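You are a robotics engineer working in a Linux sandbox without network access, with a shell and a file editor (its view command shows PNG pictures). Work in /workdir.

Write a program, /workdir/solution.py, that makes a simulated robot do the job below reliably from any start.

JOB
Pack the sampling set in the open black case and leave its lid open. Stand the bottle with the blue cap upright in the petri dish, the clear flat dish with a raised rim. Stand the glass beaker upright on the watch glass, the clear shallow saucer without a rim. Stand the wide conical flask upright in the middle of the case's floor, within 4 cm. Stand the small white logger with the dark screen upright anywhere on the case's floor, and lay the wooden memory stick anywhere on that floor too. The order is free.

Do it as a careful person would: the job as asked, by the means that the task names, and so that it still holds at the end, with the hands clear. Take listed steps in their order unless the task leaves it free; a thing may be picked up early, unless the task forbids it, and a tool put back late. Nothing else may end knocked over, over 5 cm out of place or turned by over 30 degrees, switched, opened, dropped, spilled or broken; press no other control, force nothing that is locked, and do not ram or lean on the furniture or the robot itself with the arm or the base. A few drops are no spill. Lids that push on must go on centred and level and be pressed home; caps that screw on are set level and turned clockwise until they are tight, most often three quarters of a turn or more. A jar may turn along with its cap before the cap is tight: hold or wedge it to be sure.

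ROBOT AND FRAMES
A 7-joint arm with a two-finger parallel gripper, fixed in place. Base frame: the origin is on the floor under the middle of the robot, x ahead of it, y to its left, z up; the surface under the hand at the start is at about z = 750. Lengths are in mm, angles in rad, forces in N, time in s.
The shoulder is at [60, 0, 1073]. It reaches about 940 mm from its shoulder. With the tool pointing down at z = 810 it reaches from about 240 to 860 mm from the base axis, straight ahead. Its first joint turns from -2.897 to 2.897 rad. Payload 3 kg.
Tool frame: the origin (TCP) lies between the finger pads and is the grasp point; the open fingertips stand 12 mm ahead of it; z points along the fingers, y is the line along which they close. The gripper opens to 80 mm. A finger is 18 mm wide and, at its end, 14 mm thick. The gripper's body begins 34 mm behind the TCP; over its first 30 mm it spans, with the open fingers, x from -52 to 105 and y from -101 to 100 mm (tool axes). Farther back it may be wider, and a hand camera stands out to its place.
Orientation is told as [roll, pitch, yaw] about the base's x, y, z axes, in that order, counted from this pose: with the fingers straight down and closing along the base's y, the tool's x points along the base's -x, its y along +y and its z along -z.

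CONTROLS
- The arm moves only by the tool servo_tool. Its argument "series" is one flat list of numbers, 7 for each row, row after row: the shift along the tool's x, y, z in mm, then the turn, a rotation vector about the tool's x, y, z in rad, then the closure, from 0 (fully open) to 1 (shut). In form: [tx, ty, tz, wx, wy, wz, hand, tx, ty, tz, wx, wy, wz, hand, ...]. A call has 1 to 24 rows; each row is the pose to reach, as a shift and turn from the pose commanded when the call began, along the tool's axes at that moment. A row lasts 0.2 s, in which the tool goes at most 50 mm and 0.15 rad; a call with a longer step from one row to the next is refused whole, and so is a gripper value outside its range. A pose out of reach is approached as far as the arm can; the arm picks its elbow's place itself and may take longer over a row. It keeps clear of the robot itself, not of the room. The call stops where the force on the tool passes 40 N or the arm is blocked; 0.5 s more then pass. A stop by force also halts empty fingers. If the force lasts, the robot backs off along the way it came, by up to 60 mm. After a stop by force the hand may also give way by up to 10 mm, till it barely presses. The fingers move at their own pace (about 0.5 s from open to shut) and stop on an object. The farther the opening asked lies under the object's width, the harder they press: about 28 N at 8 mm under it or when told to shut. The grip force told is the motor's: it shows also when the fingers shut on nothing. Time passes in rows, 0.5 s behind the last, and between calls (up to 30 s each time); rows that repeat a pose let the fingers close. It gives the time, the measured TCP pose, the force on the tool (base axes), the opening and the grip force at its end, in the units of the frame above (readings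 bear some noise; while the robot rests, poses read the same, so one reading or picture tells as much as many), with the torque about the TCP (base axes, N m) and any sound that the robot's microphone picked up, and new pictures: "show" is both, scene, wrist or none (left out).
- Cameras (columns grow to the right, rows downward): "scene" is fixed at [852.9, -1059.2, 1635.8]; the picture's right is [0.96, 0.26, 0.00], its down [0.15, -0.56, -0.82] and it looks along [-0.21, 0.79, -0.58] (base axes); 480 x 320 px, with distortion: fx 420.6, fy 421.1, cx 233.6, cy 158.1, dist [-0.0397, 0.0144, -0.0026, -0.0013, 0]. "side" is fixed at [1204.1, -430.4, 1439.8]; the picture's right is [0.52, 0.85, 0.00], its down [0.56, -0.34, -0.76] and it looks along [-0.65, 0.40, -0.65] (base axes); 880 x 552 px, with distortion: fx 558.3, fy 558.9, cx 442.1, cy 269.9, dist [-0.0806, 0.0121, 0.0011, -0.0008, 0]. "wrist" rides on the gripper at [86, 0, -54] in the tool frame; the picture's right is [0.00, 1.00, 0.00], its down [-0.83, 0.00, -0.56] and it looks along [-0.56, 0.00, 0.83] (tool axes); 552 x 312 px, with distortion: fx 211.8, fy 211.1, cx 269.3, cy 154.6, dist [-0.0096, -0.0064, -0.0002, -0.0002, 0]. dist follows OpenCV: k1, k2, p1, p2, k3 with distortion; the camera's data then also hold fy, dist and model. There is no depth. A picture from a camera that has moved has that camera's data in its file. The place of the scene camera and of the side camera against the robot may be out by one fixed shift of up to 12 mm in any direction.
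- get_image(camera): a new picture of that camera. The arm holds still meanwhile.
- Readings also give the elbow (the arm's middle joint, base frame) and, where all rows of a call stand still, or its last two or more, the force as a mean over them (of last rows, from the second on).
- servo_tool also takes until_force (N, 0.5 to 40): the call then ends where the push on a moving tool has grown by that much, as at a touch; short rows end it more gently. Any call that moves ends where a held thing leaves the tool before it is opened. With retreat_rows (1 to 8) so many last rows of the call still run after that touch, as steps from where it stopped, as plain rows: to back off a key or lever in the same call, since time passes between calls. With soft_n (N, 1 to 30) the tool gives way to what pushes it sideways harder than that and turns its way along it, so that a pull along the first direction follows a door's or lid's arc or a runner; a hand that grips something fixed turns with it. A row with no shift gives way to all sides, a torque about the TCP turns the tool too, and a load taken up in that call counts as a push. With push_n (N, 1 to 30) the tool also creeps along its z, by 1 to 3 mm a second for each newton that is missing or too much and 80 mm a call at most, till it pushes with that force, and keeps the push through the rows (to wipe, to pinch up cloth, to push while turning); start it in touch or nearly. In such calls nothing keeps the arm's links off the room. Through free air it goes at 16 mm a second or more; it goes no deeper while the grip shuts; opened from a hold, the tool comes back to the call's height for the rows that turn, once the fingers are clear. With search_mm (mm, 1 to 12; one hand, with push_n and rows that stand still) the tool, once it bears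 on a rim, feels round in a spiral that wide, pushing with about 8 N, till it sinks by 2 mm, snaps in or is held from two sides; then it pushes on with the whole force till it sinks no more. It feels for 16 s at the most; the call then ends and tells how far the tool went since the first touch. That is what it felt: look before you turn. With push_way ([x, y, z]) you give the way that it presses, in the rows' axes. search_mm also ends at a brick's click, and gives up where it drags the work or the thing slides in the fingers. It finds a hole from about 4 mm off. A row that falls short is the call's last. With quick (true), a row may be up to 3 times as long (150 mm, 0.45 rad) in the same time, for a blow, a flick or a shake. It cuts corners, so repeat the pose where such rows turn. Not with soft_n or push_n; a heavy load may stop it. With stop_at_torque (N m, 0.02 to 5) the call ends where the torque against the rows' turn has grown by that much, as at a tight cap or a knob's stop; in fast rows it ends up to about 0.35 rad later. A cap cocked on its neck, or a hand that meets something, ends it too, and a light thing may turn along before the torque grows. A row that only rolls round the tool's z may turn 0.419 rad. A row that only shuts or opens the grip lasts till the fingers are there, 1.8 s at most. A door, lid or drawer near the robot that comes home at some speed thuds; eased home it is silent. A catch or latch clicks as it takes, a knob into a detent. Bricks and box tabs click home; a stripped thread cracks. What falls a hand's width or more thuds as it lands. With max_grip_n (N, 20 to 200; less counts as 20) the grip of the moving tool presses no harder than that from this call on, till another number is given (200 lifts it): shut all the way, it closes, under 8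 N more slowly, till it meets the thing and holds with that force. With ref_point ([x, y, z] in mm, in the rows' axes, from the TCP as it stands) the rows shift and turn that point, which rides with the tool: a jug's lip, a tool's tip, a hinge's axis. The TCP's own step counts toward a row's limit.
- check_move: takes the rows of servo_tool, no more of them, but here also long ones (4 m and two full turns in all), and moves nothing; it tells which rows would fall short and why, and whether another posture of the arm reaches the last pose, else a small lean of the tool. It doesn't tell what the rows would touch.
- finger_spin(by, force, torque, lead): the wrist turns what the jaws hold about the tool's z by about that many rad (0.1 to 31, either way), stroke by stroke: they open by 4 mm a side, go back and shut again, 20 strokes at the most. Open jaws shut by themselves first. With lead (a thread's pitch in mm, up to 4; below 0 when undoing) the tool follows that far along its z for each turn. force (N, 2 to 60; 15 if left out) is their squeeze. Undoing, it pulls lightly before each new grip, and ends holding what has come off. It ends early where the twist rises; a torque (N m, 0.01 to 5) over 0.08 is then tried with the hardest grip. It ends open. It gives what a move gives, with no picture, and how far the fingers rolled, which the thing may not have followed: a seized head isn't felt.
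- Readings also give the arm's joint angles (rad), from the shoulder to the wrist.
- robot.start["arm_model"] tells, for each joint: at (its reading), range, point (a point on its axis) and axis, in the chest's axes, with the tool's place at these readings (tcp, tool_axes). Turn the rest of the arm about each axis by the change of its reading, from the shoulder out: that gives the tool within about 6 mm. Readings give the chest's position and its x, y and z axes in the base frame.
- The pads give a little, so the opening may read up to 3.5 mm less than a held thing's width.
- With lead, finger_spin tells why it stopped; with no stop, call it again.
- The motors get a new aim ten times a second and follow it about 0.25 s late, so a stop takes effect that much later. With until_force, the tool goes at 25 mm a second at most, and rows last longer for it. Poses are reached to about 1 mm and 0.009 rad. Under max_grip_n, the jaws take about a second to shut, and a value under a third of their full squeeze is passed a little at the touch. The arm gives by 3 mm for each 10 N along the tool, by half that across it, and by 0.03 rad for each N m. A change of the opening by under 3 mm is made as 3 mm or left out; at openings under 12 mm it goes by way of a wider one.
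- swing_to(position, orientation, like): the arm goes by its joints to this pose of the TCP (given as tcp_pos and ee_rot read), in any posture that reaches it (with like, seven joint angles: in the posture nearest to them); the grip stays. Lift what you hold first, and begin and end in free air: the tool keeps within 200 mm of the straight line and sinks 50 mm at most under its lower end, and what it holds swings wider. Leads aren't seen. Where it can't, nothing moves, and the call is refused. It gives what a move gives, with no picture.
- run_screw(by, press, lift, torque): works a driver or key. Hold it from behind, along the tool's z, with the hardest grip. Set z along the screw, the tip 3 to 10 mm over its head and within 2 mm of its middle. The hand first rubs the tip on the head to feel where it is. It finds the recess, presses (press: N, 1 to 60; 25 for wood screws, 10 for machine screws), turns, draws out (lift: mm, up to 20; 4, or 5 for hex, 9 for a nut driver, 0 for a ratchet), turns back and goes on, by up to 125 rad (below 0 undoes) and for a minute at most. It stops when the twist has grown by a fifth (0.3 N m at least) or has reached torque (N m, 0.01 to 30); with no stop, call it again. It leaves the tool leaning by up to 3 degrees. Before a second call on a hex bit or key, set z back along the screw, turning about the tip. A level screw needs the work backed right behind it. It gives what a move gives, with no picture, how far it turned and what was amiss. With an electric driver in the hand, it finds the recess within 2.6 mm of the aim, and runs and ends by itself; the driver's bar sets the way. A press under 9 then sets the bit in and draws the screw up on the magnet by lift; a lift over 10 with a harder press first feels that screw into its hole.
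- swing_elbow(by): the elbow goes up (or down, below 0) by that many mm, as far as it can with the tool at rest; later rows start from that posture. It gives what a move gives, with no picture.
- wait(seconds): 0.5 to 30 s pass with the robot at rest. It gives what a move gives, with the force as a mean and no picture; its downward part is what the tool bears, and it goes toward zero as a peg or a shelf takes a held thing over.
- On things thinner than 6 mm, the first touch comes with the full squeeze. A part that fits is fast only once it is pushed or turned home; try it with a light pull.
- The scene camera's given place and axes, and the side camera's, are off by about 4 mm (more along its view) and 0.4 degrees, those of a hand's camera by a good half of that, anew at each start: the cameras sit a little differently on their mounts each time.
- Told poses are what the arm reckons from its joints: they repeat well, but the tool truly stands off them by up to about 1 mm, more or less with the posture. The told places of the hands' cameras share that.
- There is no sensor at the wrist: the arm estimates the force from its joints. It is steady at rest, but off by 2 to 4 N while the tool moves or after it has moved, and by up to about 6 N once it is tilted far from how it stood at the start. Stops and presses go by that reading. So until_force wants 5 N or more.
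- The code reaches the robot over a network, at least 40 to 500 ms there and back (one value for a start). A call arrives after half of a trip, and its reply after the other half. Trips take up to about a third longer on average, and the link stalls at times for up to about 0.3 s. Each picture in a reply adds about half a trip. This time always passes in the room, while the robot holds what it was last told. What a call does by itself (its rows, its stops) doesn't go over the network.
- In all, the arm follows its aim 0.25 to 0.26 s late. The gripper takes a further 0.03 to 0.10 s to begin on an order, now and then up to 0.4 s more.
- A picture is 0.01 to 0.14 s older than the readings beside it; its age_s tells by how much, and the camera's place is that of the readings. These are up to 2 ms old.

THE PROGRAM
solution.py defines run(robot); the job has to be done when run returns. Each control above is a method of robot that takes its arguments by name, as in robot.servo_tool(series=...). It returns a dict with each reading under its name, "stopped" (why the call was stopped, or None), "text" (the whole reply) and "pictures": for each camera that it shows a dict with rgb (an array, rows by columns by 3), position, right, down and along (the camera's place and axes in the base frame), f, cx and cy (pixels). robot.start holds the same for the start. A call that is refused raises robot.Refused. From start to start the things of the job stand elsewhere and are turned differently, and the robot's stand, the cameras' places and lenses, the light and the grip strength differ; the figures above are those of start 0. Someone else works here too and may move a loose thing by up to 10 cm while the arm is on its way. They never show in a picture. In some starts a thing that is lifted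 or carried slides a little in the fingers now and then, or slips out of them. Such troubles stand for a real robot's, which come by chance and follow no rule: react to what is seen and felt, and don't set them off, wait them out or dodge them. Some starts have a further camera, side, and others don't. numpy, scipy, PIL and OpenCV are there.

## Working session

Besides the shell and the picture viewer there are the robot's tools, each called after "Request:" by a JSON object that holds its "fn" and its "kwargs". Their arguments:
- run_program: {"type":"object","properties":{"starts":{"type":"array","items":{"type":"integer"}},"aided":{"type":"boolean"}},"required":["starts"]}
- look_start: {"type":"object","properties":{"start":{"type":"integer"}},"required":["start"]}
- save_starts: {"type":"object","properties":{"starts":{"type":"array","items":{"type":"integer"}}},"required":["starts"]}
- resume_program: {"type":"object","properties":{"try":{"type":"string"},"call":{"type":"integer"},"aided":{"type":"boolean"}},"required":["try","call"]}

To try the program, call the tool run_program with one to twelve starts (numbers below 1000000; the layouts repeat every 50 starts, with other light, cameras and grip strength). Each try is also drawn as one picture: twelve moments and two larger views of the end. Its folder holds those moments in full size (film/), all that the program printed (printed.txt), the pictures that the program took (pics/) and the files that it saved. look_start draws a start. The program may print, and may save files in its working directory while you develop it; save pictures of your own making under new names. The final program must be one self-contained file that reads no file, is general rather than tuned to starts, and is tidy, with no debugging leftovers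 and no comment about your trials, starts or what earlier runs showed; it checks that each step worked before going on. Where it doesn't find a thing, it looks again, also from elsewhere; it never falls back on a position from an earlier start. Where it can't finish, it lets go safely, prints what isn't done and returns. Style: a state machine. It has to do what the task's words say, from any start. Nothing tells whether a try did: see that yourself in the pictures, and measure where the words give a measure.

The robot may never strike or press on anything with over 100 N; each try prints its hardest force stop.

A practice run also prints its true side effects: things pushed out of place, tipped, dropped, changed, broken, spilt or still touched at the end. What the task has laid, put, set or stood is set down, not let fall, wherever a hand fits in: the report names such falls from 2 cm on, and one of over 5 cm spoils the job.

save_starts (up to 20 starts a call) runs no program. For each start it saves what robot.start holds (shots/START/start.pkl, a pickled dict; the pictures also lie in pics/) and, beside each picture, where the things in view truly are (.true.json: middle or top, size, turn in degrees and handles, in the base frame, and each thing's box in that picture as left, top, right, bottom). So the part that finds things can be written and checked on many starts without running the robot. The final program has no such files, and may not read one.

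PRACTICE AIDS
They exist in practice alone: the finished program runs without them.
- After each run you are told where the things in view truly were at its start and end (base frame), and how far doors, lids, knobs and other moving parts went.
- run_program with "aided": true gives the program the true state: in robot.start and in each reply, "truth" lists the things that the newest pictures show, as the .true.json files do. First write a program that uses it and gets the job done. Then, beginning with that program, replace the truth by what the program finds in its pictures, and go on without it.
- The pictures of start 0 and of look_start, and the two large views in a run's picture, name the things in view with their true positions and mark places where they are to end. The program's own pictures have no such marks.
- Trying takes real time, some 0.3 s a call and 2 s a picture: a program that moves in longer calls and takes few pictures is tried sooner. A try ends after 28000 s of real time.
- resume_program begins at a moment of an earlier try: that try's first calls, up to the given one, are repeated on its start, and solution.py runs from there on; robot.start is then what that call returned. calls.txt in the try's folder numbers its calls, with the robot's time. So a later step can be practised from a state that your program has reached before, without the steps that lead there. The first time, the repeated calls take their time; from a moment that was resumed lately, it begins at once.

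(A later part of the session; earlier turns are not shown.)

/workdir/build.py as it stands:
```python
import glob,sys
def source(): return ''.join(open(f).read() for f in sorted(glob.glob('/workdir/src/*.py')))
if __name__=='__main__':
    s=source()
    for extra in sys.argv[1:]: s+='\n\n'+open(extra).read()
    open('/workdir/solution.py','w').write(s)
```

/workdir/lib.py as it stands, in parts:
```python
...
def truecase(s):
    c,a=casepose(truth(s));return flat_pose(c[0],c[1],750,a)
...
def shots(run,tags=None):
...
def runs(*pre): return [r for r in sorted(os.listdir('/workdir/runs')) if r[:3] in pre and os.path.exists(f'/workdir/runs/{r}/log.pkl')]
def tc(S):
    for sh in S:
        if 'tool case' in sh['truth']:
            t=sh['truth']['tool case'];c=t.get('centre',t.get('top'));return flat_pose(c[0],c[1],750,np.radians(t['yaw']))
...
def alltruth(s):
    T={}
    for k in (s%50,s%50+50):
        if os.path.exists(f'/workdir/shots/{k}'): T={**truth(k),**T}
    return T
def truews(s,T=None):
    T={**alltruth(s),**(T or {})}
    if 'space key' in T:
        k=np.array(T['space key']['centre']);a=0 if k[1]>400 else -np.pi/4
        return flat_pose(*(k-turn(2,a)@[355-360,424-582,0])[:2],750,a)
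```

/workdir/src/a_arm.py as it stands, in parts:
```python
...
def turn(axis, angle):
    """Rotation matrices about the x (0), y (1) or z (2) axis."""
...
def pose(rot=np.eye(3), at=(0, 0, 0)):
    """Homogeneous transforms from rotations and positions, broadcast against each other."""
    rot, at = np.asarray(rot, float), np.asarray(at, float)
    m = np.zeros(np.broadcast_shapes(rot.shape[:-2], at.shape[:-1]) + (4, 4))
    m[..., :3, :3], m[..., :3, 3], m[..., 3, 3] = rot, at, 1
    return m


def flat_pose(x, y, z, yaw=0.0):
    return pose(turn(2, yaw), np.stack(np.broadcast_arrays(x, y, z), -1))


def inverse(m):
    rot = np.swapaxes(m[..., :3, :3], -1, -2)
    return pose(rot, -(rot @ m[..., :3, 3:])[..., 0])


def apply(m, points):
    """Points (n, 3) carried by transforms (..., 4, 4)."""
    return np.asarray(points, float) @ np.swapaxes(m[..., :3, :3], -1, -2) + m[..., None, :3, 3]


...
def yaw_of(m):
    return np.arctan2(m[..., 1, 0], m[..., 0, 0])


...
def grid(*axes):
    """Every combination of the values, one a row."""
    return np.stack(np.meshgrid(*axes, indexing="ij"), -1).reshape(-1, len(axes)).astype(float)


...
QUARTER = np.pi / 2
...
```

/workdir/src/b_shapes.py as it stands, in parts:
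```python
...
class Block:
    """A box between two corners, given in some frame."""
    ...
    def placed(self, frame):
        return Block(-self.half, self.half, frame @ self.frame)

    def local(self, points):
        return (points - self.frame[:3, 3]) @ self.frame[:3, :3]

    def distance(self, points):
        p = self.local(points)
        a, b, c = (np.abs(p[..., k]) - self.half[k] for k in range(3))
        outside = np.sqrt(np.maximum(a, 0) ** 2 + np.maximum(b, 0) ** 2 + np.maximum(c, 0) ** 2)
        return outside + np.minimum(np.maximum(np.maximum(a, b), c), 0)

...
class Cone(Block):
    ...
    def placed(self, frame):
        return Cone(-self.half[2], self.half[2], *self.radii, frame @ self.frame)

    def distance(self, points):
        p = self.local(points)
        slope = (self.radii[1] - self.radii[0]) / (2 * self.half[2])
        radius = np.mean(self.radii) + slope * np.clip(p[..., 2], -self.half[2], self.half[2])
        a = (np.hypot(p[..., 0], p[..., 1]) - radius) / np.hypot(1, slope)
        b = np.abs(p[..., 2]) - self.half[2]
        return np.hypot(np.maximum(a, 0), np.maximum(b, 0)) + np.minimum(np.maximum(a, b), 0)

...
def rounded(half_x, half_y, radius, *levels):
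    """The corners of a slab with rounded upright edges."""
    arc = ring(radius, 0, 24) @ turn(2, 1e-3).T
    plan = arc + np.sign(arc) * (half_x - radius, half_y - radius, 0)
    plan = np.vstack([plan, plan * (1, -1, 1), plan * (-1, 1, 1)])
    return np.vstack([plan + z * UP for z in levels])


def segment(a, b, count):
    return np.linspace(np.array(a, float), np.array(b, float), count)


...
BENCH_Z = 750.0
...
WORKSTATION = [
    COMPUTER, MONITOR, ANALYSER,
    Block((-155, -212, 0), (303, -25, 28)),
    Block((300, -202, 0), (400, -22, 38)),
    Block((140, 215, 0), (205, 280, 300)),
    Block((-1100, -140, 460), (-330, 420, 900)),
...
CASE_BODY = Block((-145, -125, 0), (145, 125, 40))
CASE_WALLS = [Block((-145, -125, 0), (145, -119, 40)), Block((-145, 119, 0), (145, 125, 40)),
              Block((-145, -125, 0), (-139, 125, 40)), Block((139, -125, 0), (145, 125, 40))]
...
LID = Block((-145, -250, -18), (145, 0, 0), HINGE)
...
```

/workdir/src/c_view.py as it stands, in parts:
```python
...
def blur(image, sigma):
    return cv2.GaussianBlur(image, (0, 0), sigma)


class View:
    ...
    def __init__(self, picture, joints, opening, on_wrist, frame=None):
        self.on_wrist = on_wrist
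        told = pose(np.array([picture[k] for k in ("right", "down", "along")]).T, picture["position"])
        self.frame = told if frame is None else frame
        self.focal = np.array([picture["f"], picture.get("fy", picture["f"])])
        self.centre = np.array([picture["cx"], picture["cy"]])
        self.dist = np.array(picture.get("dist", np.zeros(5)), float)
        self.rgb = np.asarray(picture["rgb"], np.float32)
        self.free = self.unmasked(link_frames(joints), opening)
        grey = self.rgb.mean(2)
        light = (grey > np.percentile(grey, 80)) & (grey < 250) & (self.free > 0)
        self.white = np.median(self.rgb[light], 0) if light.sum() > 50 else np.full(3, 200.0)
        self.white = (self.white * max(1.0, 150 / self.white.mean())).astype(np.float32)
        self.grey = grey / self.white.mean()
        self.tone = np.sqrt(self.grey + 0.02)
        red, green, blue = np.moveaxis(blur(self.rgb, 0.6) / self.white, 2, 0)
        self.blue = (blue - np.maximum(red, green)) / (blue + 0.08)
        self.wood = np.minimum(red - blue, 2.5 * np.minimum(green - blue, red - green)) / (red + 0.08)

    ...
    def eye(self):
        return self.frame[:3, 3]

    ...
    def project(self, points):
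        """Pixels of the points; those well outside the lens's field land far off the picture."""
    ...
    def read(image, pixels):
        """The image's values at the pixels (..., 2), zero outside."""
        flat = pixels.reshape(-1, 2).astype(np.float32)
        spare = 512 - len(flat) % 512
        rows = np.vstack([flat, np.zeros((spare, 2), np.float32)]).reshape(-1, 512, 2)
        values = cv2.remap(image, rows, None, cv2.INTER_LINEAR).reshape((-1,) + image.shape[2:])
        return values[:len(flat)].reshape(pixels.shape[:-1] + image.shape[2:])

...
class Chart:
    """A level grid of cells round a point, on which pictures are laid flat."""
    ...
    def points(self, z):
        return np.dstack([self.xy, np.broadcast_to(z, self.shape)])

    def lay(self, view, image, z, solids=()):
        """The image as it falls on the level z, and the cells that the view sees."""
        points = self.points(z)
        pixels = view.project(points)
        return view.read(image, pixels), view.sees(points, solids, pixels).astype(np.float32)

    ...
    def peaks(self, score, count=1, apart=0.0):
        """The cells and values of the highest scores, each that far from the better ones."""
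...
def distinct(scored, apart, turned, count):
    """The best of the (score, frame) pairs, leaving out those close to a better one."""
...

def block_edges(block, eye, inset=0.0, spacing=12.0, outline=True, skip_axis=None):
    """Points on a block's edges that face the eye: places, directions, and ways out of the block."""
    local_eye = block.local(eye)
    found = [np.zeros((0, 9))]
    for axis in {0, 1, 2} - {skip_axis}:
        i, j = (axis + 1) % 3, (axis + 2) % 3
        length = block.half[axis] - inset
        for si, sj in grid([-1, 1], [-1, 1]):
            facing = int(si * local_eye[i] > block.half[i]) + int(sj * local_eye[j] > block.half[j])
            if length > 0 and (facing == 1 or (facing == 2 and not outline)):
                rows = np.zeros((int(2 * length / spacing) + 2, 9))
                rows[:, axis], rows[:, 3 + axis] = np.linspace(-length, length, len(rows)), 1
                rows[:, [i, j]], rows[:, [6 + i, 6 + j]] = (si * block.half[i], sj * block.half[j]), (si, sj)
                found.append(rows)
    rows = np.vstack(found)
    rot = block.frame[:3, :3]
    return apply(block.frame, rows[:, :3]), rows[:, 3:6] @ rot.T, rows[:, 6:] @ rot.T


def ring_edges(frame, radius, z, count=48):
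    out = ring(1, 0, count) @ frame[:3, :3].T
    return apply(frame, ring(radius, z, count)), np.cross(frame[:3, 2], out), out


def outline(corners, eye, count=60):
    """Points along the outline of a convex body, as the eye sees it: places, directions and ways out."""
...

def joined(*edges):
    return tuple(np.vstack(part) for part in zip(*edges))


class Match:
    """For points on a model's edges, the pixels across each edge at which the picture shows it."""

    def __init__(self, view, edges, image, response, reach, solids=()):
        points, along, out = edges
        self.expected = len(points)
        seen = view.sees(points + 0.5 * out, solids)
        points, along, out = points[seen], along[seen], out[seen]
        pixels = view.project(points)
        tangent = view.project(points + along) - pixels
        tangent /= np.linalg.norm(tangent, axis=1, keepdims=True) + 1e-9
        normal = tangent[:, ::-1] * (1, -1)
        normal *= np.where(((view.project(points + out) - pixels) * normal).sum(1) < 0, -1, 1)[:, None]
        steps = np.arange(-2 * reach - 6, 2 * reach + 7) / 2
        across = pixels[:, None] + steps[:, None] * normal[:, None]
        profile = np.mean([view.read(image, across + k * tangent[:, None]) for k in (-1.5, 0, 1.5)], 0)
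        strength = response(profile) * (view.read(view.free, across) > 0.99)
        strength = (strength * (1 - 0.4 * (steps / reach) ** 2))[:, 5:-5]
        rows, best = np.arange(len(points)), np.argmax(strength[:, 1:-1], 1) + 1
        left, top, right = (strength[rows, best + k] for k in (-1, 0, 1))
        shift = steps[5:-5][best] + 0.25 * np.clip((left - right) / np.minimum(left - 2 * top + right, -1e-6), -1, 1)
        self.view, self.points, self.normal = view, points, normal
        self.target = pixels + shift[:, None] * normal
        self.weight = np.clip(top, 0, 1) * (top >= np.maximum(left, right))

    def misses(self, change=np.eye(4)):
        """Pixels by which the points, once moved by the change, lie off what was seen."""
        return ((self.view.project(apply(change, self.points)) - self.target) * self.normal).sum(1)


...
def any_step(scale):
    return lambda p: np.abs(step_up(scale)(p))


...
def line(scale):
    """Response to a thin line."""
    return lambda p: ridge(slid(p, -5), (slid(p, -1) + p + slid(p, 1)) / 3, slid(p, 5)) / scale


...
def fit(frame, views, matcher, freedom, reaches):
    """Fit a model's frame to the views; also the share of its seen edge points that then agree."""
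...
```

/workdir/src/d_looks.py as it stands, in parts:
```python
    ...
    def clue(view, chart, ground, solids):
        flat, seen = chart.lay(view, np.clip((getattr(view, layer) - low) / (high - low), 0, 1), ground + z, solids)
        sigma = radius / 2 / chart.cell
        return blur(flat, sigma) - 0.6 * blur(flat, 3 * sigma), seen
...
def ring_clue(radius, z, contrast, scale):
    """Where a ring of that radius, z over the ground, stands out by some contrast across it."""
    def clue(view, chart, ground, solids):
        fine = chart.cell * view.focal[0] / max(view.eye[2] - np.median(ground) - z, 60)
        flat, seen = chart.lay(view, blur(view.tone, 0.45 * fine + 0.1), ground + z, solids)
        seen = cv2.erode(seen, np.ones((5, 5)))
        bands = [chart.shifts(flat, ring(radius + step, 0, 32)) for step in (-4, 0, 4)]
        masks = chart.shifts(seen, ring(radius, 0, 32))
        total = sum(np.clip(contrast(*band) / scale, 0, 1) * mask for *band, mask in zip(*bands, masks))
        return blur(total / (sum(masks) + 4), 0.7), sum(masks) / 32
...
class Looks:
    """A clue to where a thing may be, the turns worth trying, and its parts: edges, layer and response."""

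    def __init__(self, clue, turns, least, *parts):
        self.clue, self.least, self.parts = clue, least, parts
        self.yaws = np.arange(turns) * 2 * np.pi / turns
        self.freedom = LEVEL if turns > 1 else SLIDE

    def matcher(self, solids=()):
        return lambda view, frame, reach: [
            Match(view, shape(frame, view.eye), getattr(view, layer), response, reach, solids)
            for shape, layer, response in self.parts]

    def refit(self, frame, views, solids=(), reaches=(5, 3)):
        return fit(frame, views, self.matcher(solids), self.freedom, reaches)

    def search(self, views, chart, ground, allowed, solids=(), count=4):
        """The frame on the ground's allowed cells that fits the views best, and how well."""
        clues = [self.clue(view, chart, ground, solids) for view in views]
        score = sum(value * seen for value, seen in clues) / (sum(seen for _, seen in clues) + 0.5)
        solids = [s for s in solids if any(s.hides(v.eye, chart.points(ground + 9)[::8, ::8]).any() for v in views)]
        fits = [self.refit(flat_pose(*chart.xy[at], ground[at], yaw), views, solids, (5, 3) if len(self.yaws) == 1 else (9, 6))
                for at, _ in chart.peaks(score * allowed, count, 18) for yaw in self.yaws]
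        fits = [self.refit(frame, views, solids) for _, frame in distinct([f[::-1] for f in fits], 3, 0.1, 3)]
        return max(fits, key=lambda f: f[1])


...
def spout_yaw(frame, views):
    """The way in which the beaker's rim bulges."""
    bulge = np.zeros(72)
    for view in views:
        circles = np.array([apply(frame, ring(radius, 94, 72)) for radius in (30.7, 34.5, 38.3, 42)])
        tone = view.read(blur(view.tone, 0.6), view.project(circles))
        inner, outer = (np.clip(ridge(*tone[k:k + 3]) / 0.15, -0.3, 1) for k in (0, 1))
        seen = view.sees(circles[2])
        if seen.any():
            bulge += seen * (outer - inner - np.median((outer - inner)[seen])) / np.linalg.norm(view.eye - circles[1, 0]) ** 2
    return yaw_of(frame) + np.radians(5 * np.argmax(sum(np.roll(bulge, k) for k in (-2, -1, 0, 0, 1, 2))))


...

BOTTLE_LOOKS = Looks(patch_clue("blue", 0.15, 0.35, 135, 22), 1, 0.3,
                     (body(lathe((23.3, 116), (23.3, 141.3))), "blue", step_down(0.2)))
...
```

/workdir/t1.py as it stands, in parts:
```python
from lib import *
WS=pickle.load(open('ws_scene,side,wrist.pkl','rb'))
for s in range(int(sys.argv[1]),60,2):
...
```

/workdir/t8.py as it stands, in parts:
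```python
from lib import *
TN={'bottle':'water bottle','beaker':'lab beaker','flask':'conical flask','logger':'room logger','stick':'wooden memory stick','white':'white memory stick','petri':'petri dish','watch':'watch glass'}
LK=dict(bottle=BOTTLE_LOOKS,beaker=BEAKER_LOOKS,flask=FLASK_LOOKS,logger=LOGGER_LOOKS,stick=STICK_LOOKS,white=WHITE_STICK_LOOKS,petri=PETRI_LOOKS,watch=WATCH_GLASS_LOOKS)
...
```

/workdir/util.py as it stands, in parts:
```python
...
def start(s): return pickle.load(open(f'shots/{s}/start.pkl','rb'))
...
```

View /workdir/v/a.png

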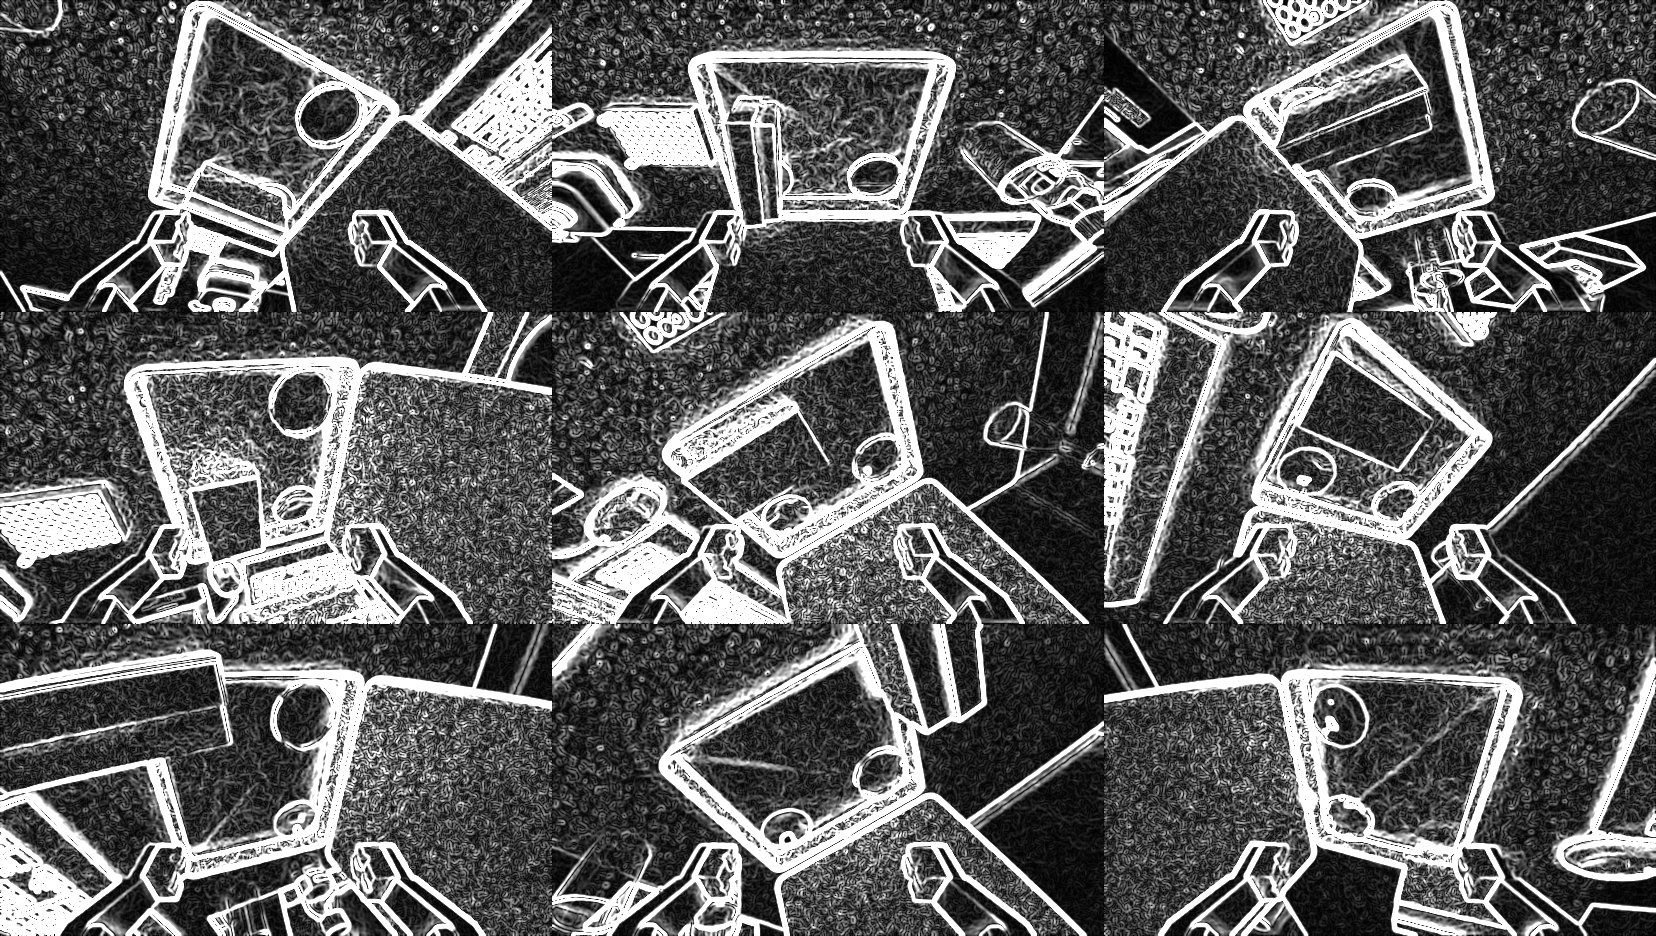

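```bash
cd /workdir && python - <<'E'
s=open('src/c_view.py').read()
s=s.replace('''        self.tone = np.sqrt(self.grey + 0.02)
''','''        self.tone, self.shade = np.sqrt(self.grey + 0.02), np.log(self.grey + 0.08)
''')
old=s[s.index('def block_edges'):s.index('def ring_edges')]
new='''def block_edges(block, eye, spacing=9.0):
    """Points on those edges of a block that face the eye: places, directions, and ways out of the block."""
    local_eye = block.local(eye)
    found = [np.zeros((0, 9))]
    for axis in range(3):
        i, j = (axis + 1) % 3, (axis + 2) % 3
        length = block.half[axis] - 4
        for si, sj in grid([-1, 1], [-1, 1]):
            if si * local_eye[i] > block.half[i] or sj * local_eye[j] > block.half[j]:
                rows = np.zeros((int(2 * length / spacing) + 2, 9))
                rows[:, axis], rows[:, 3 + axis] = np.linspace(-length, length, len(rows)), 1
                rows[:, [i, j]], rows[:, [6 + i, 6 + j]] = (si * block.half[i], sj * block.half[j]), (si, sj)
                found.append(rows)
    rows = np.vstack(found)
    rot = block.frame[:3, :3]
    return apply(block.frame, rows[:, :3]), rows[:, 3:6] @ rot.T, rows[:, 6:] @ rot.T


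'''
s=s.replace(old,new)
old=s[s.index('def joined'):s.index('class Match')]
s=s.replace(old,'')
s=s.replace('''        self.expected = len(points)
''','')
open('src/c_view.py','w').write(s)
s=open('src/d_looks.py').read()
s=s.replace('''    def __init__(self, clue, turns, least, *parts):
        self.clue, self.least, self.parts = clue, least, parts''','''    def __init__(self, clues, turns, least, *parts):
        self.clues, self.least, self.parts = clues, least, parts''')
s=s.replace("clues = [self.clue(view, chart, ground, solids) for view in views]","clues = [clue(view, chart, ground, solids) for clue in self.clues for view in views]").replace("count=4):","count=9):")
s=s.replace('"""A clue to where','"""Clues to where')
import re
s=re.sub(r'Looks\((patch_clue|ring_clue)(\([^)]*\)),',r'Looks([\1\2],',s)
s=s.replace("Looks([ring_clue(16.2, 143, ridge, 0.06)], 1, 0.3, (hoop","Looks([ring_clue(16.2, 143, ridge, 0.06), ring_clue(41.5, 3, unlike_inside, 0.05)], 1, 0.3,\n                    (hoop")
s=s.replace('''BOTTLE_LOOKS =''','''def unlike_inside(inner, middle, outer):
    return np.abs(inner - outer)


BOTTLE_LOOKS =''')
s=s.replace("return yaw_of(frame) + np.radians(5 *","return yaw_of(frame) + np.radians(5 *")
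open('src/d_looks.py','w').write(s)
E
cat > src/d_more.py <<'E'


# ---------------------------------------------------------------- a black box that may stand in the case

BOX_LID = Block((-76, -43.5, -14), (76, 43.5, 14))
BOX_BODY = Block((-72.5, -40, -23), (72.5, 40, 23))
BODY_IN_LID = pose(at=(0, 0, -15))
TUMBLE = (20, 20, 20, 0.15, 0.15, 0.15)
LEVELS = np.arange(36, 150, 8.0)
HEADINGS = np.radians(np.arange(0, 180, 5))


def edge_votes(views, chart, solids):
    """For each heading, level and cell, how well the views agree on an edge that runs that way there."""
    votes, sights = np.zeros((len(HEADINGS), len(LEVELS)) + chart.shape, np.float32), 0.3
    for view in views:
        laid = [chart.lay(view, blur(view.shade, 0.9), BENCH_Z + z, solids) for z in LEVELS]
        flat, seen = (np.array(part) for part in zip(*laid))
        seen = np.array([cv2.erode(layer, np.ones((3, 3))) for layer in seen])
        dy, dx = np.gradient(flat, axis=(1, 2))
        size = np.hypot(dx, dy) + 1e-6
        strength = np.clip(size / 0.04 - 0.25, 0, 1) * seen
        for k, heading in enumerate(HEADINGS):
            along = (dx * np.float32(np.cos(heading)) + dy * np.float32(np.sin(heading))) / size
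            votes[k] += strength * np.maximum(1 - 7 * along * along, 0)
        sights = sights + seen
    return (votes / np.maximum(sights, 2)) ** 2


def box_guesses(views, case, solids):
    """Poses of the box's lid whose top edges the views support, with the box lying flat or on its long side."""
    chart = Chart(case[:2, 3], 260, 3.5)
    votes = np.pad(edge_votes(views, chart, solids), ((0, 0), (3, 3), (0, 0), (0, 0)))
    pad = 30
    votes = np.pad(votes, ((0, 0), (0, 0), (pad, pad), (pad, pad)))
    found = []

    def mean_along(k, points):
        steps = np.round(points / (chart.cell, chart.cell, LEVELS[1] - LEVELS[0])).astype(int) + (pad, pad, 3)
        return sum(votes[k, z:z + len(LEVELS), y:y + chart.shape[0], x:x + chart.shape[1]]
                   for x, y, z in steps) / len(steps)

    for k, heading in enumerate(HEADINGS):
        for pitch in np.radians([-14, 0, 14]):
            rot = turn(2, heading) @ turn(1, pitch)
            for half, lids in ((43.5, [pose(at=(0, 0, -14))]),
                               (26, [pose(turn(0, -s * QUARTER), (0, 12 * s, -43.5)) for s in (1, -1)])):
                sides = sum(mean_along(k, segment((-66, y, 0), (66, y, 0), 6) @ rot.T) for y in (-half, half))
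                ends = sum(mean_along((k + len(HEADINGS) // 2) % len(HEADINGS),
                                      segment((x, 8 - half, 0), (x, half - 8, 0), 3) @ rot.T) for x in (-75, 75))
                score = (sides + 0.7 * ends)[slice(2, 9) if half > 40 else slice(6, 13)]
                level, row, column = np.unravel_index(np.argmax(score), score.shape)
                top = pose(rot, (*chart.xy[row, column], BENCH_Z + LEVELS[level + (2 if half > 40 else 6)]))
                found += [(score.max(), top @ lid) for lid in lids]
    return distinct(found, 10, 0.15, 16)


def block_matcher(block, solids):
    return lambda view, frame, reach: [
        Match(view, block_edges(block.placed(frame), view.eye), view.shade, any_step(0.12), reach, solids)]


def fit_box(lid, views, solids):
    """The box's lid and body as blocks fitted to the views, and how well they agree."""
    base = lid @ BODY_IN_LID
    for reaches in ((8, 5), (4, 3)):
        lid, top = fit(lid, views, block_matcher(BOX_LID, solids + [BOX_BODY.placed(base)]), TUMBLE, reaches)
        base, low = fit(lid @ BODY_IN_LID, views, block_matcher(BOX_BODY, solids + [BOX_LID.placed(lid)]),
                        (1, 1, 1, 0.01, 0.01, 0.01), reaches)
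    return [BOX_LID.placed(lid), BOX_BODY.placed(base)], 0.75 * top + 0.25 * low
E
cat > t9.py <<'E'
from lib import *
ims=[]
for run in runs('006','007')[int(sys.argv[1])::2]:
    S=shots(run,['case']);C=tc(S);V=[s['view'] for s in S];t0=time.time()
    G=box_guesses(V,C,placed([LID],C));t1=time.time()
    so=placed([LID]+CASE_WALLS,C)
    F=sorted([(*fit_box(g,V,so),sc,k) for k,(sc,g) in enumerate(G)],key=lambda f:-f[1])
    t=S[-1]['all']['black box lid'];tb=S[-1]['all']['small black box']
    o=f'{run[-2:]} {t1-t0:.1f}s {time.time()-t1:.1f}s'
    for b,a,sc,k in F[:1]+[f for f in F if np.linalg.norm((f[0][0].frame-F[0][0][0].frame)[:3,3])>30][:1]:
        o+=f" | #{k} v{sc:.2f} a{a:.2f} lid {(b[0].frame[:3,3]-t['centre']).round()} body {(b[1].frame[:3,3]-tb['centre']).round()} tilt {np.degrees(np.arccos(b[0].frame[2,2])):.0f}/{t['tilt']}"
    print(o,flush=True)
E
export OMP_NUM_THREADS=1 OPENBLAS_NUM_THREADS=1; time (python t9.py 0 > v/o0 2>&1 & python t9.py 1 > v/o1 2>&1; wait); cat v/o0 v/o1
```

```text
10 1.0s 0.5s | #14 v0.86 a0.39 lid [ 20. 222.  -1.] body [ 18. 226.  -1.] tilt 85/90 | #7 v0.88 a0.38 lid [ -6. 250.  -3.] body [ 12. 233.  -3.] tilt 88/90
t8 0.8s 0.5s | #3 v0.90 a0.47 lid [-240.  142.    2.] body [-226.  127.    2.] tilt 81/90 | #2 v0.98 a0.41 lid [-214.   49.   -9.] body [-200.   47.  -23.] tilt 17/90
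52 0.9s 0.5s | #3 v1.30 a0.81 lid [-1.  0. -1.] body [-2. -0. -3.] tilt 0/0 | #13 v0.92 a0.53 lid [-109.  -63.    4.] body [-95. -62.  20.] tilt 106/0
57 0.9s 0.5s | #13 v0.87 a0.40 lid [-116.   56.  -13.] body [-115.   34.   -9.] tilt 92/86 | #8 v0.89 a0.36 lid [-49.  19. -21.] body [-25.  -7. -13.] tilt 97/86
68 0.9s 0.5s | #1 v1.09 a0.84 lid [-1.  2. -2.] body [-1.  1. -2.] tilt 90/90 | #9 v0.94 a0.48 lid [-29.   3.  22.] body [-8.  2. 10.] tilt 9/90
79 0.9s 0.6s | #12 v0.85 a0.48 lid [-153.   60.  -26.] body [-129.   35.  -20.] tilt 106/87 | #6 v0.86 a0.42 lid [-38. 123.  14.] body [-11.  99.  17.] tilt 90/87
86 0.9s 0.5s | #0 v1.41 a0.76 lid [ 1. -0. -3.] body [-0.  0. -5.] tilt 0/0 | #10 v0.96 a0.54 lid [-118.   40.   -0.] body [-109.   30.   16.] tilt 106/0
t3 1.2s 0.6s | #8 v0.83 a0.43 lid [-63. 260.   3.] body [-64. 241.   3.] tilt 81/90 | #1 v0.98 a0.42 lid [-116.  183.   -8.] body [-107.  174.  -22.] tilt 4/90
50 1.1s 0.5s | #12 v0.86 a0.80 lid [ 0. -0. -1.] body [-1. -1. -0.] tilt 83/83 | #10 v0.87 a0.47 lid [ -7. -26.  32.] body [ -1. -31.  20.] tilt 6/83
55 1.0s 0.6s | #1 v1.22 a0.65 lid [ 1.  1. -1.] body [ 1. -1.  1.] tilt 90/90 | #8 v0.92 a0.44 lid [-127.   26.    6.] body [-107.   27.   -8.] tilt 5/90
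67 1.0s 0.5s | #0 v1.97 a0.77 lid [ 0. -1. -2.] body [-1. -1. -4.] tilt 1/0 | #3 v1.08 a0.45 lid [-33.  30.  -5.] body [-36.  30.  -7.] tilt 3/0
75 1.0s 0.6s | #13 v0.87 a0.46 lid [-117.  -47.  -17.] body [-115.  -46.  -15.] tilt 94/87 | #4 v0.92 a0.43 lid [-37.  19. -11.] body [-4. 22. -8.] tilt 87/87
85 0.7s 0.5s | #3 v0.96 a0.56 lid [-169. -161.  -43.] body [-151. -148.  -37.] tilt 104/90 | #11 v0.79 a0.41 lid [-157.   78.  -52.] body [-140.   81.  -65.] tilt 17/90
real	0m10.925s
user	0m19.965s
sys	0m0.933s
```

```bash
cd /workdir && python - <<'E'
s=open('src/d_more.py').read()
old=s[s.index('LEVELS = '):s.index('def block_matcher')]
new='''LEVELS = np.arange(44, 141, 6.0)
CASE_EDGES = [rounded(144, 124.5, 12.5, 39), rounded(139, 119, 9, 39), rounded(138, 118, 9, 4), rounded(144, 124.5, 12.5, 8)]


def flat_slopes(view, chart, case):
    """The picture's slopes at each level and cell, scaled to 1 at a clear edge, and where they count."""
    unexplained = np.ones_like(view.free)
    for corners in CASE_EDGES:
        pixels = view.project(outline(apply(case, corners), view.eye, 100)[0])
        for a, b in zip(pixels, np.roll(pixels, 1, 0)):
            if min(a[0], b[0]) > -5000:
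                cv2.line(unexplained, tuple(int(v) for v in a.round()), tuple(int(v) for v in b.round()), 0, 3)
    layers = np.dstack([blur(view.shade, 1.0), unexplained])
    laid = [chart.lay(view, layers, BENCH_Z + z, [LID.placed(case)]) for z in LEVELS]
    seen = np.array([cv2.erode(mask, np.ones((3, 3))) * flat[..., 1] for flat, mask in laid])
    dy, dx = np.gradient(np.array([flat[..., 0] for flat, _ in laid]), axis=(1, 2))
    size = np.hypot(dx, dy) + 1e-6
    rise = (chart.xy - view.eye[:2]) / (view.eye[2] - BENCH_Z - LEVELS)[:, None, None, None]
    return (dx / size, dy / size, ((dx * rise[..., 0] + dy * rise[..., 1]) / size).astype(np.float32),
            np.clip(size / 0.04 - 0.25, 0, 1) * seen, seen)


def box_guesses(views, case):
    """Poses of the box's lid whose top edges the views support, with the box lying flat or on its long side."""
    chart, pad = Chart(case[:2, 3], 250, 3.5), np.array([30, 30, 4])
    slopes = [flat_slopes(view, chart, case) for view in views]
    sights = np.maximum(sum(s[4] for s in slopes) + 0.3, 2)

    def votes(way):
        way = way.astype(np.float32)
        total = sum(strength * np.maximum(1 - 9 * (x * way[0] + y * way[1] + z * way[2]) ** 2, 0)
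                    for x, y, z, strength, _ in slopes)
        return np.pad((total / sights) ** 1.5, pad[::-1, None])

    def mean_along(volume, a, b, count):
        steps = np.round(segment(a, b, count) @ rot.T / (chart.cell, chart.cell, 6)).astype(int) + pad
        return sum(volume[z + levels.start:z + levels.stop, y:y + chart.shape[0], x:x + chart.shape[1]]
                   for x, y, z in steps) / count

    found = []
    for heading in np.radians(np.arange(0, 180, 5)):
        across = votes(turn(2, heading)[:, 1])
        for pitch in np.radians([-14, 0, 14]):
            rot = turn(2, heading) @ turn(1, pitch)
            along = votes(rot[:, 0])
            for half, levels, lids in ((43.5, slice(1, 9), [pose(at=(0, 0, -14))]), (14, slice(7, 16), [
                    pose(turn(0, side * QUARTER), (0, 0, -43.5)) for side in (1, -1)])):
                score = sum(mean_along(along, (-66, s * half, 0), (66, s * half, 0), 6)
                            + 0.6 * mean_along(across, (75 * s, 6 - half, 0), (75 * s, half - 6, 0), 3) for s in (1, -1))
                level, row, column = np.unravel_index(np.argmax(score), score.shape)
                top = pose(rot, (*chart.xy[row, column], BENCH_Z + LEVELS[levels][level]))
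                found += [(score.max(), top @ lid) for lid in lids]
    return distinct(found, 10, 0.15, 20)


'''
s=s.replace(old,new)
open('src/d_more.py','w').write(s)
E
sed -i 's/box_guesses(V,C,placed(\[LID\],C))/box_guesses(V,C)/' t9.py
export OMP_NUM_THREADS=1 OPENBLAS_NUM_THREADS=1; time (python t9.py 0 > v/o0 2>&1 & python t9.py 1 > v/o1 2>&1; wait); cat v/o0 v/o1
```

```text
10 1.4s 0.6s | #13 v0.84 a0.43 lid [-74. 245.  25.] body [-55. 247.  24.] tilt 85/90 | #10 v0.85 a0.41 lid [ 14. 207.  36.] body [ 28. 188.  35.] tilt 91/90
t8 1.5s 0.6s | #13 v0.88 a0.47 lid [-253.   86.   38.] body [-238.   71.   39.] tilt 92/90 | #2 v0.97 a0.47 lid [-202.  153.   17.] body [-190.  149.    0.] tilt 1/90
52 1.5s 0.7s | #0 v1.85 a0.80 lid [-1.  0. -1.] body [-2. -0. -3.] tilt 0/0 | #5 v1.07 a0.53 lid [-88. 174.   8.] body [-88. 158.  16.] tilt 81/0
57 1.4s 0.7s | #0 v1.47 a0.79 lid [ 0.  1. -1.] body [ 3. -2.  1.] tilt 87/86 | #18 v0.89 a0.43 lid [ 48. 183.   6.] body [ 60. 168.  -6.] tilt 15/86
68 1.5s 0.7s | #2 v1.18 a0.84 lid [-1.  2. -2.] body [-1.  1. -2.] tilt 90/90 | #8 v1.01 a0.48 lid [-29.   3.  22.] body [-8.  2. 10.] tilt 9/90
79 1.5s 0.7s | #4 v0.95 a0.64 lid [ 0. -0.  1.] body [ 2. -2.  3.] tilt 87/87 | #12 v0.90 a0.47 lid [ 17. 214.   2.] body [ 20. 190.   2.] tilt 81/87
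86 1.6s 0.7s | #0 v1.43 a0.76 lid [ 1. -0. -3.] body [-0.  0. -6.] tilt 0/0 | #3 v1.02 a0.48 lid [ 58. 136.  31.] body [ 56. 136.  29.] tilt 2/0
t3 1.4s 0.6s | #2 v0.87 a0.48 lid [ 13. 203.  34.] body [ 15. 208.  34.] tilt 87/90 | #0 v0.97 a0.43 lid [-30. 246.  17.] body [-21. 237.   3.] tilt 3/90
50 1.5s 0.7s | #0 v1.04 a0.81 lid [ 0. -0. -1.] body [-0. -1. -0.] tilt 83/83 | #12 v0.89 a0.44 lid [-254.  271.   22.] body [-245.  261.   10.] tilt 14/83
55 1.5s 0.7s | #0 v1.29 a0.65 lid [ 1.  1. -1.] body [ 1. -1.  1.] tilt 90/90 | #12 v0.94 a0.42 lid [-30. -10.  -2.] body [-27. -10.   0.] tilt 94/90
67 1.4s 0.7s | #1 v1.24 a0.77 lid [ 0. -1. -2.] body [-1. -1. -4.] tilt 1/0 | #4 v1.11 a0.45 lid [-66. 158.  19.] body [-66. 142.  31.] tilt 93/0
75 1.5s 0.7s | #0 v0.95 a0.76 lid [-0.  0. -0.] body [-1.  1.  0.] tilt 87/87 | #19 v0.82 a0.46 lid [-158.  181.  -14.] body [-141.  169.  -16.] tilt 74/87
85 1.5s 0.7s | #2 v1.05 a0.79 lid [ 1.  2. -1.] body [-0.  1.  1.] tilt 90/90 | #15 v0.82 a0.43 lid [-148. -158.  -39.] body [-123. -147.  -37.] tilt 102/90
real	0m15.810s
user	0m28.955s
sys	0m0.224s
```

```bash
cd /workdir && python - <<'E'
s=open('src/d_more.py').read()
s=s.replace('''    return (dx / size, dy / size, ((dx * rise[..., 0] + dy * rise[..., 1]) / size).astype(np.float32),
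            np.clip(size / 0.04 - 0.25, 0, 1) * seen, seen)''','''    strength = np.clip(size / 0.04 - 0.25, 0, 1)
    strength *= np.clip(2 - 2 * np.array([blur(layer, 3.5) for layer in strength]), 0, 1) * seen
    return dx / size, dy / size, ((dx * rise[..., 0] + dy * rise[..., 1]) / size).astype(np.float32), strength, seen''')
s=s.replace('''    found = []
    for heading in''','''    found, over_case = [], CASE_BODY.placed(case).distance(chart.points(BENCH_Z)) < 25
    for heading in''')
s=s.replace("np.unravel_index(np.argmax(score), score.shape)\n                top","np.unravel_index(np.argmax(score * over_case), score.shape)\n                top").replace("(score.max(), top @ lid)","(score[level, row, column], top @ lid)")
open('src/d_more.py','w').write(s)
E
export OMP_NUM_THREADS=1 OPENBLAS_NUM_THREADS=1; time (python t9.py 0 > v/o0 2>&1 & python t9.py 1 > v/o1 2>&1; wait); cat v/o0 v/o1 | sed 's/lid.*|/|/; s/lid.*//'
```

```text
10 1.6s 0.7s | #17 v0.40 a0.38 | #15 v0.41 a0.35 
t8 1.5s 0.7s | #15 v0.39 a0.35 | #5 v0.45 a0.34 
52 1.5s 0.6s | #5 v0.54 a0.81 | #11 v0.48 a0.45 
57 1.6s 0.7s | #0 v0.87 a0.79 | #4 v0.60 a0.45 
68 1.5s 0.7s | #2 v0.63 a0.84 | #8 v0.52 a0.48 
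79 1.4s 0.6s | #4 v0.56 a0.65 | #3 v0.58 a0.36 
86 1.3s 0.6s | #0 v0.84 a0.76 | #3 v0.53 a0.47 
t3 1.6s 0.7s | #3 v0.50 a0.46 | #18 v0.37 a0.37 
50 1.6s 0.7s | #0 v0.70 a0.81 | #4 v0.58 a0.42 
55 1.6s 0.7s | #0 v0.89 a0.65 | #11 v0.63 a0.51 
67 1.6s 0.7s | #18 v0.37 a0.77 | #5 v0.46 a0.49 
75 1.6s 0.7s | #0 v0.51 a0.76 | #3 v0.48 a0.47 
85 1.4s 0.6s | #0 v0.78 a0.79 | #14 v0.52 a0.37 
real	0m15.890s
user	0m29.753s
sys	0m0.223s
```

```bash
cd /workdir && cat > t9.py <<'E'
from lib import *
import itertools
D=[]
for run in runs('007'):
    S=shots(run,['case']);D.append((tc(S),[s['view'] for s in S],S[-1]['all']['black box lid']))
src=open('src/d_more.py').read()
var=[('0.04 - 0.25','9 - 2 *','1 - 9 *','** 1.5'),('0.04 - 0.25','3 - 3 *','1 - 9 *','** 1.5'),('0.06 - 0.2','3 - 3 *','1 - 9 *','** 1.5'),('0.04 - 0.25','9 - 2 *','1 - 20 *','** 1.5'),('0.04 - 0.25','9 - 2 *','1 - 20 *','** 2.5'),('0.025 - 0.3','9 - 2 *','1 - 30 *','** 2')]
for v in var[int(sys.argv[1])::2]:
    exec(src.replace('0.04 - 0.25',v[0]).replace('2 - 2 *',v[1]).replace('1 - 9 *',v[2]).replace('** 1.5',v[3]));o=str(v)
    for C,V,t in D:
        G=box_guesses(V,C);ok=[np.linalg.norm(g[:3,3]-t['centre'])<10 for s,g in G];bad=[s for s,g in G if np.linalg.norm(g[:3,3]-t['centre'])>35]
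        o+=f' {G[ok.index(True)][0]/(bad+[.3])[0]:.2f}' if any(ok) else ' ----'
    print(o,flush=True)
E
export OMP_NUM_THREADS=1 OPENBLAS_NUM_THREADS=1; time (python t9.py 0 > v/o0 2>&1 & python t9.py 1 > v/o1 2>&1; wait); cat v/o0 v/o1
```

```text
('0.04 - 0.25', '9 - 2 *', '1 - 9 *', '** 1.5') 1.13 1.82 1.36 1.30 1.71 1.17 1.03 0.95 1.21 1.49
('0.06 - 0.2', '3 - 3 *', '1 - 9 *', '** 1.5') 1.16 2.08 1.59 1.50 2.02 1.16 1.05 0.87 1.20 1.66
('0.04 - 0.25', '9 - 2 *', '1 - 20 *', '** 2.5') 0.96 1.75 1.19 1.22 1.74 1.16 ---- ---- 1.24 1.42
('0.04 - 0.25', '3 - 3 *', '1 - 9 *', '** 1.5') 1.24 2.00 1.47 1.66 2.14 1.25 1.08 0.96 1.03 1.63
('0.04 - 0.25', '9 - 2 *', '1 - 20 *', '** 1.5') 1.10 1.78 1.29 1.28 1.69 1.09 1.01 0.83 1.14 1.46
('0.025 - 0.3', '9 - 2 *', '1 - 30 *', '** 2') 0.99 1.76 1.21 1.19 1.60 1.15 ---- 0.79 ---- 1.43
real	0m46.374s
user	1m25.804s
sys	0m1.108s
```

```bash
cd /workdir && python - <<'E'
s=open('src/d_more.py').read()
old=s[s.index('    def mean_along(volume'):s.index('def block_matcher')]
new='''    def mean_along(volume, ends, count, level):
        steps = np.round(segment(*ends, count) / (chart.cell, chart.cell, 6)).astype(int) + pad
        return sum(volume[z + level, y:y + chart.shape[0], x:x + chart.shape[1]] for x, y, z in steps) / count

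    found, over_case = [], CASE_BODY.placed(case).distance(chart.points(BENCH_Z)) < 25
    for heading in np.radians(np.arange(0, 180, 5)):
        across = votes(turn(2, heading)[:, 1])
        for pitch in np.radians([-14, 0, 14]):
            rot = turn(2, heading) @ turn(1, pitch)
            along = votes(rot[:, 0])
            for half, height, rolls in ((43.5, 49, [0]), (14, 87, [QUARTER, -QUARTER])):
                foot = LEVELS - height * np.cos(pitch) - 76 * abs(np.sin(pitch))
                for level in np.flatnonzero((np.abs(foot - 7) < 9) | ((np.abs(foot - 40) < 6) & (pitch == 0))):
                    score = sum(mean_along(along, grid([-66, 66], [s * half], [0]) @ rot.T, 6, level)
                                + 0.6 * mean_along(across, grid([75 * s], [6 - half, half - 6], [0]) @ rot.T, 3, level)
                                for s in (1, -1))
                    found += [(value, pose(rot, (*chart.xy[at], BENCH_Z + LEVELS[level])) @ pose(turn(0, roll), (0, 0, half - 57.5)))
                              for at, value in chart.peaks(score * over_case) for roll in rolls]
    return distinct(found, 10, 0.15, 30)


'''
s=s.replace(old,new).replace('2 - 2 *','3 - 3 *').replace('1 - 9 *','1 - 7 *')
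open('src/d_more.py','w').write(s)
E
cat > t9.py <<'E'
from lib import *
for run in runs(*sys.argv[2:])[int(sys.argv[1])::2]:
    S=shots(run,['case']);C=tc(S);V=[s['view'] for s in S];t0=time.time()
    G=box_guesses(V,C);t1=time.time()
    so=placed([LID]+CASE_WALLS,C)
    F=sorted([(*fit_box(g,V,so),sc,k) for k,(sc,g) in enumerate(G)],key=lambda f:-f[1])
    t=S[-1]['all'].get('black box lid',{'centre':0})
    o=f'{run[-2:]} {time.time()-t0:.1f}s err {(F[0][0][0].frame[:3,3]-t["centre"]).round()} first {min(f[3] for f in F if f[1]>F[0][1]-.08)}'
    for b,a,sc,k in F[:1]+[f for f in F if np.linalg.norm((f[0][0].frame-F[0][0][0].frame)[:3,3])>30][:1]:
        o+=f" | #{k} v{sc:.2f} a{a:.2f}"
    print(o,flush=True)
E
export OMP_NUM_THREADS=1 OPENBLAS_NUM_THREADS=1; time (python t9.py 0 006 007 > v/o0 2>&1 & python t9.py 1 006 007 > v/o1 2>&1; wait); cat v/o0 v/o1
```

```text
10 2.6s err [-109.   34.   -1.] first 4 | #24 v0.52 a0.45 | #10 v0.56 a0.38
t8 2.6s err [-246.   18.  -15.] first 6 | #13 v0.53 a0.45 | #14 v0.51 a0.38
52 2.7s err [-1.  0. -1.] first 0 | #7 v0.80 a0.81 | #10 v0.78 a0.48
57 2.7s err [ 0.  1. -1.] first 0 | #0 v1.37 a0.79 | #10 v0.77 a0.49
68 2.7s err [-1.  2. -2.] first 0 | #2 v1.01 a0.84 | #6 v0.87 a0.48
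79 2.6s err [ 0. -0.  1.] first 2 | #4 v0.81 a0.65 | #27 v0.59 a0.43
86 2.6s err [ 1. -0. -3.] first 0 | #4 v0.78 a0.76 | #5 v0.76 a0.47
t3 2.6s err [-63. 181.  21.] first 10 | #24 v0.49 a0.53 | #10 v0.53 a0.46
50 2.6s err [ 0. -0. -1.] first 0 | #0 v1.04 a0.81 | #14 v0.68 a0.47
55 2.7s err [ 1.  1. -1.] first 0 | #0 v1.21 a0.65 | #7 v0.94 a0.54
67 2.7s err [ 0. -1. -2.] first 0 | #23 v0.58 a0.77 | #9 v0.67 a0.49
75 2.8s err [-0.  0. -0.] first 0 | #0 v0.76 a0.76 | #22 v0.58 a0.51
85 2.7s err [ 1.  2. -1.] first 0 | #0 v1.00 a0.79 | #8 v0.79 a0.42
real	0m19.229s
user	0m35.651s
sys	0m0.243s
```

```bash
cd /workdir
cat > t9.py <<'E'
from lib import *
WS=pickle.load(open('ws_scene,side,wrist.pkl','rb'));WS[47]=flat_pose(360,582,750,0)
im=np.full((700,700,3),255,np.uint8)
def px(p): return (int((p[0]+500)/2),int((400-p[1])/2))
cols={'water bottle':(255,0,0),'lab beaker':(0,150,0),'conical flask':(0,0,255),'room logger':(0,0,0),'wooden memory stick':(0,140,255)}
st=[]
for s in range(50):
    W=truews(s);W=WS[s] if W is None else W;T=alltruth(s);I=inverse(W)
    for n,c in cols.items():
        if n in T: cv2.circle(im,px(apply(I,[T[n]['centre']])[0]),3,c,-1)
    cv2.drawMarker(im,px(I[:3,3]),(200,0,200),0,10);cv2.drawMarker(im,px((I@truecase(s))[:3,3]),(120,120,120),1,6)
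    d=start(s);st.append([*d['tcp_pos'],*d['ee_rot']])
for b in WORKSTATION:
    c=apply(b.frame,grid([-1,1],[-1,1],[0])[[0,1,3,2]]*b.half);cv2.polylines(im,[np.array([px(p) for p in c])],True,(150,150,150))
for x in range(-400,900,200): cv2.putText(im,str(x),(px((x,0))[0],690),0,.4,(0,0,0))
for y in range(-800,400,200): cv2.putText(im,str(y),(0,px((0,y))[1]),0,.4,(0,0,0))
cv2.imwrite('v/a.png',im);print(np.percentile(st,[0,25,50,75,100],axis=0))
E
python t9.py
```

```text
[[ 113.9  -420.1  1035.1    -0.     -0.     -0.01]
 [ 333.62  -88.7  1052.62    0.      0.      0.  ]
 [ 391.65   91.05 1096.65    0.      0.      0.  ]
 [ 432.25  268.6  1116.03    0.      0.      0.  ]
 [ 554.5   514.3  1139.5     0.      0.      0.  ]]
```

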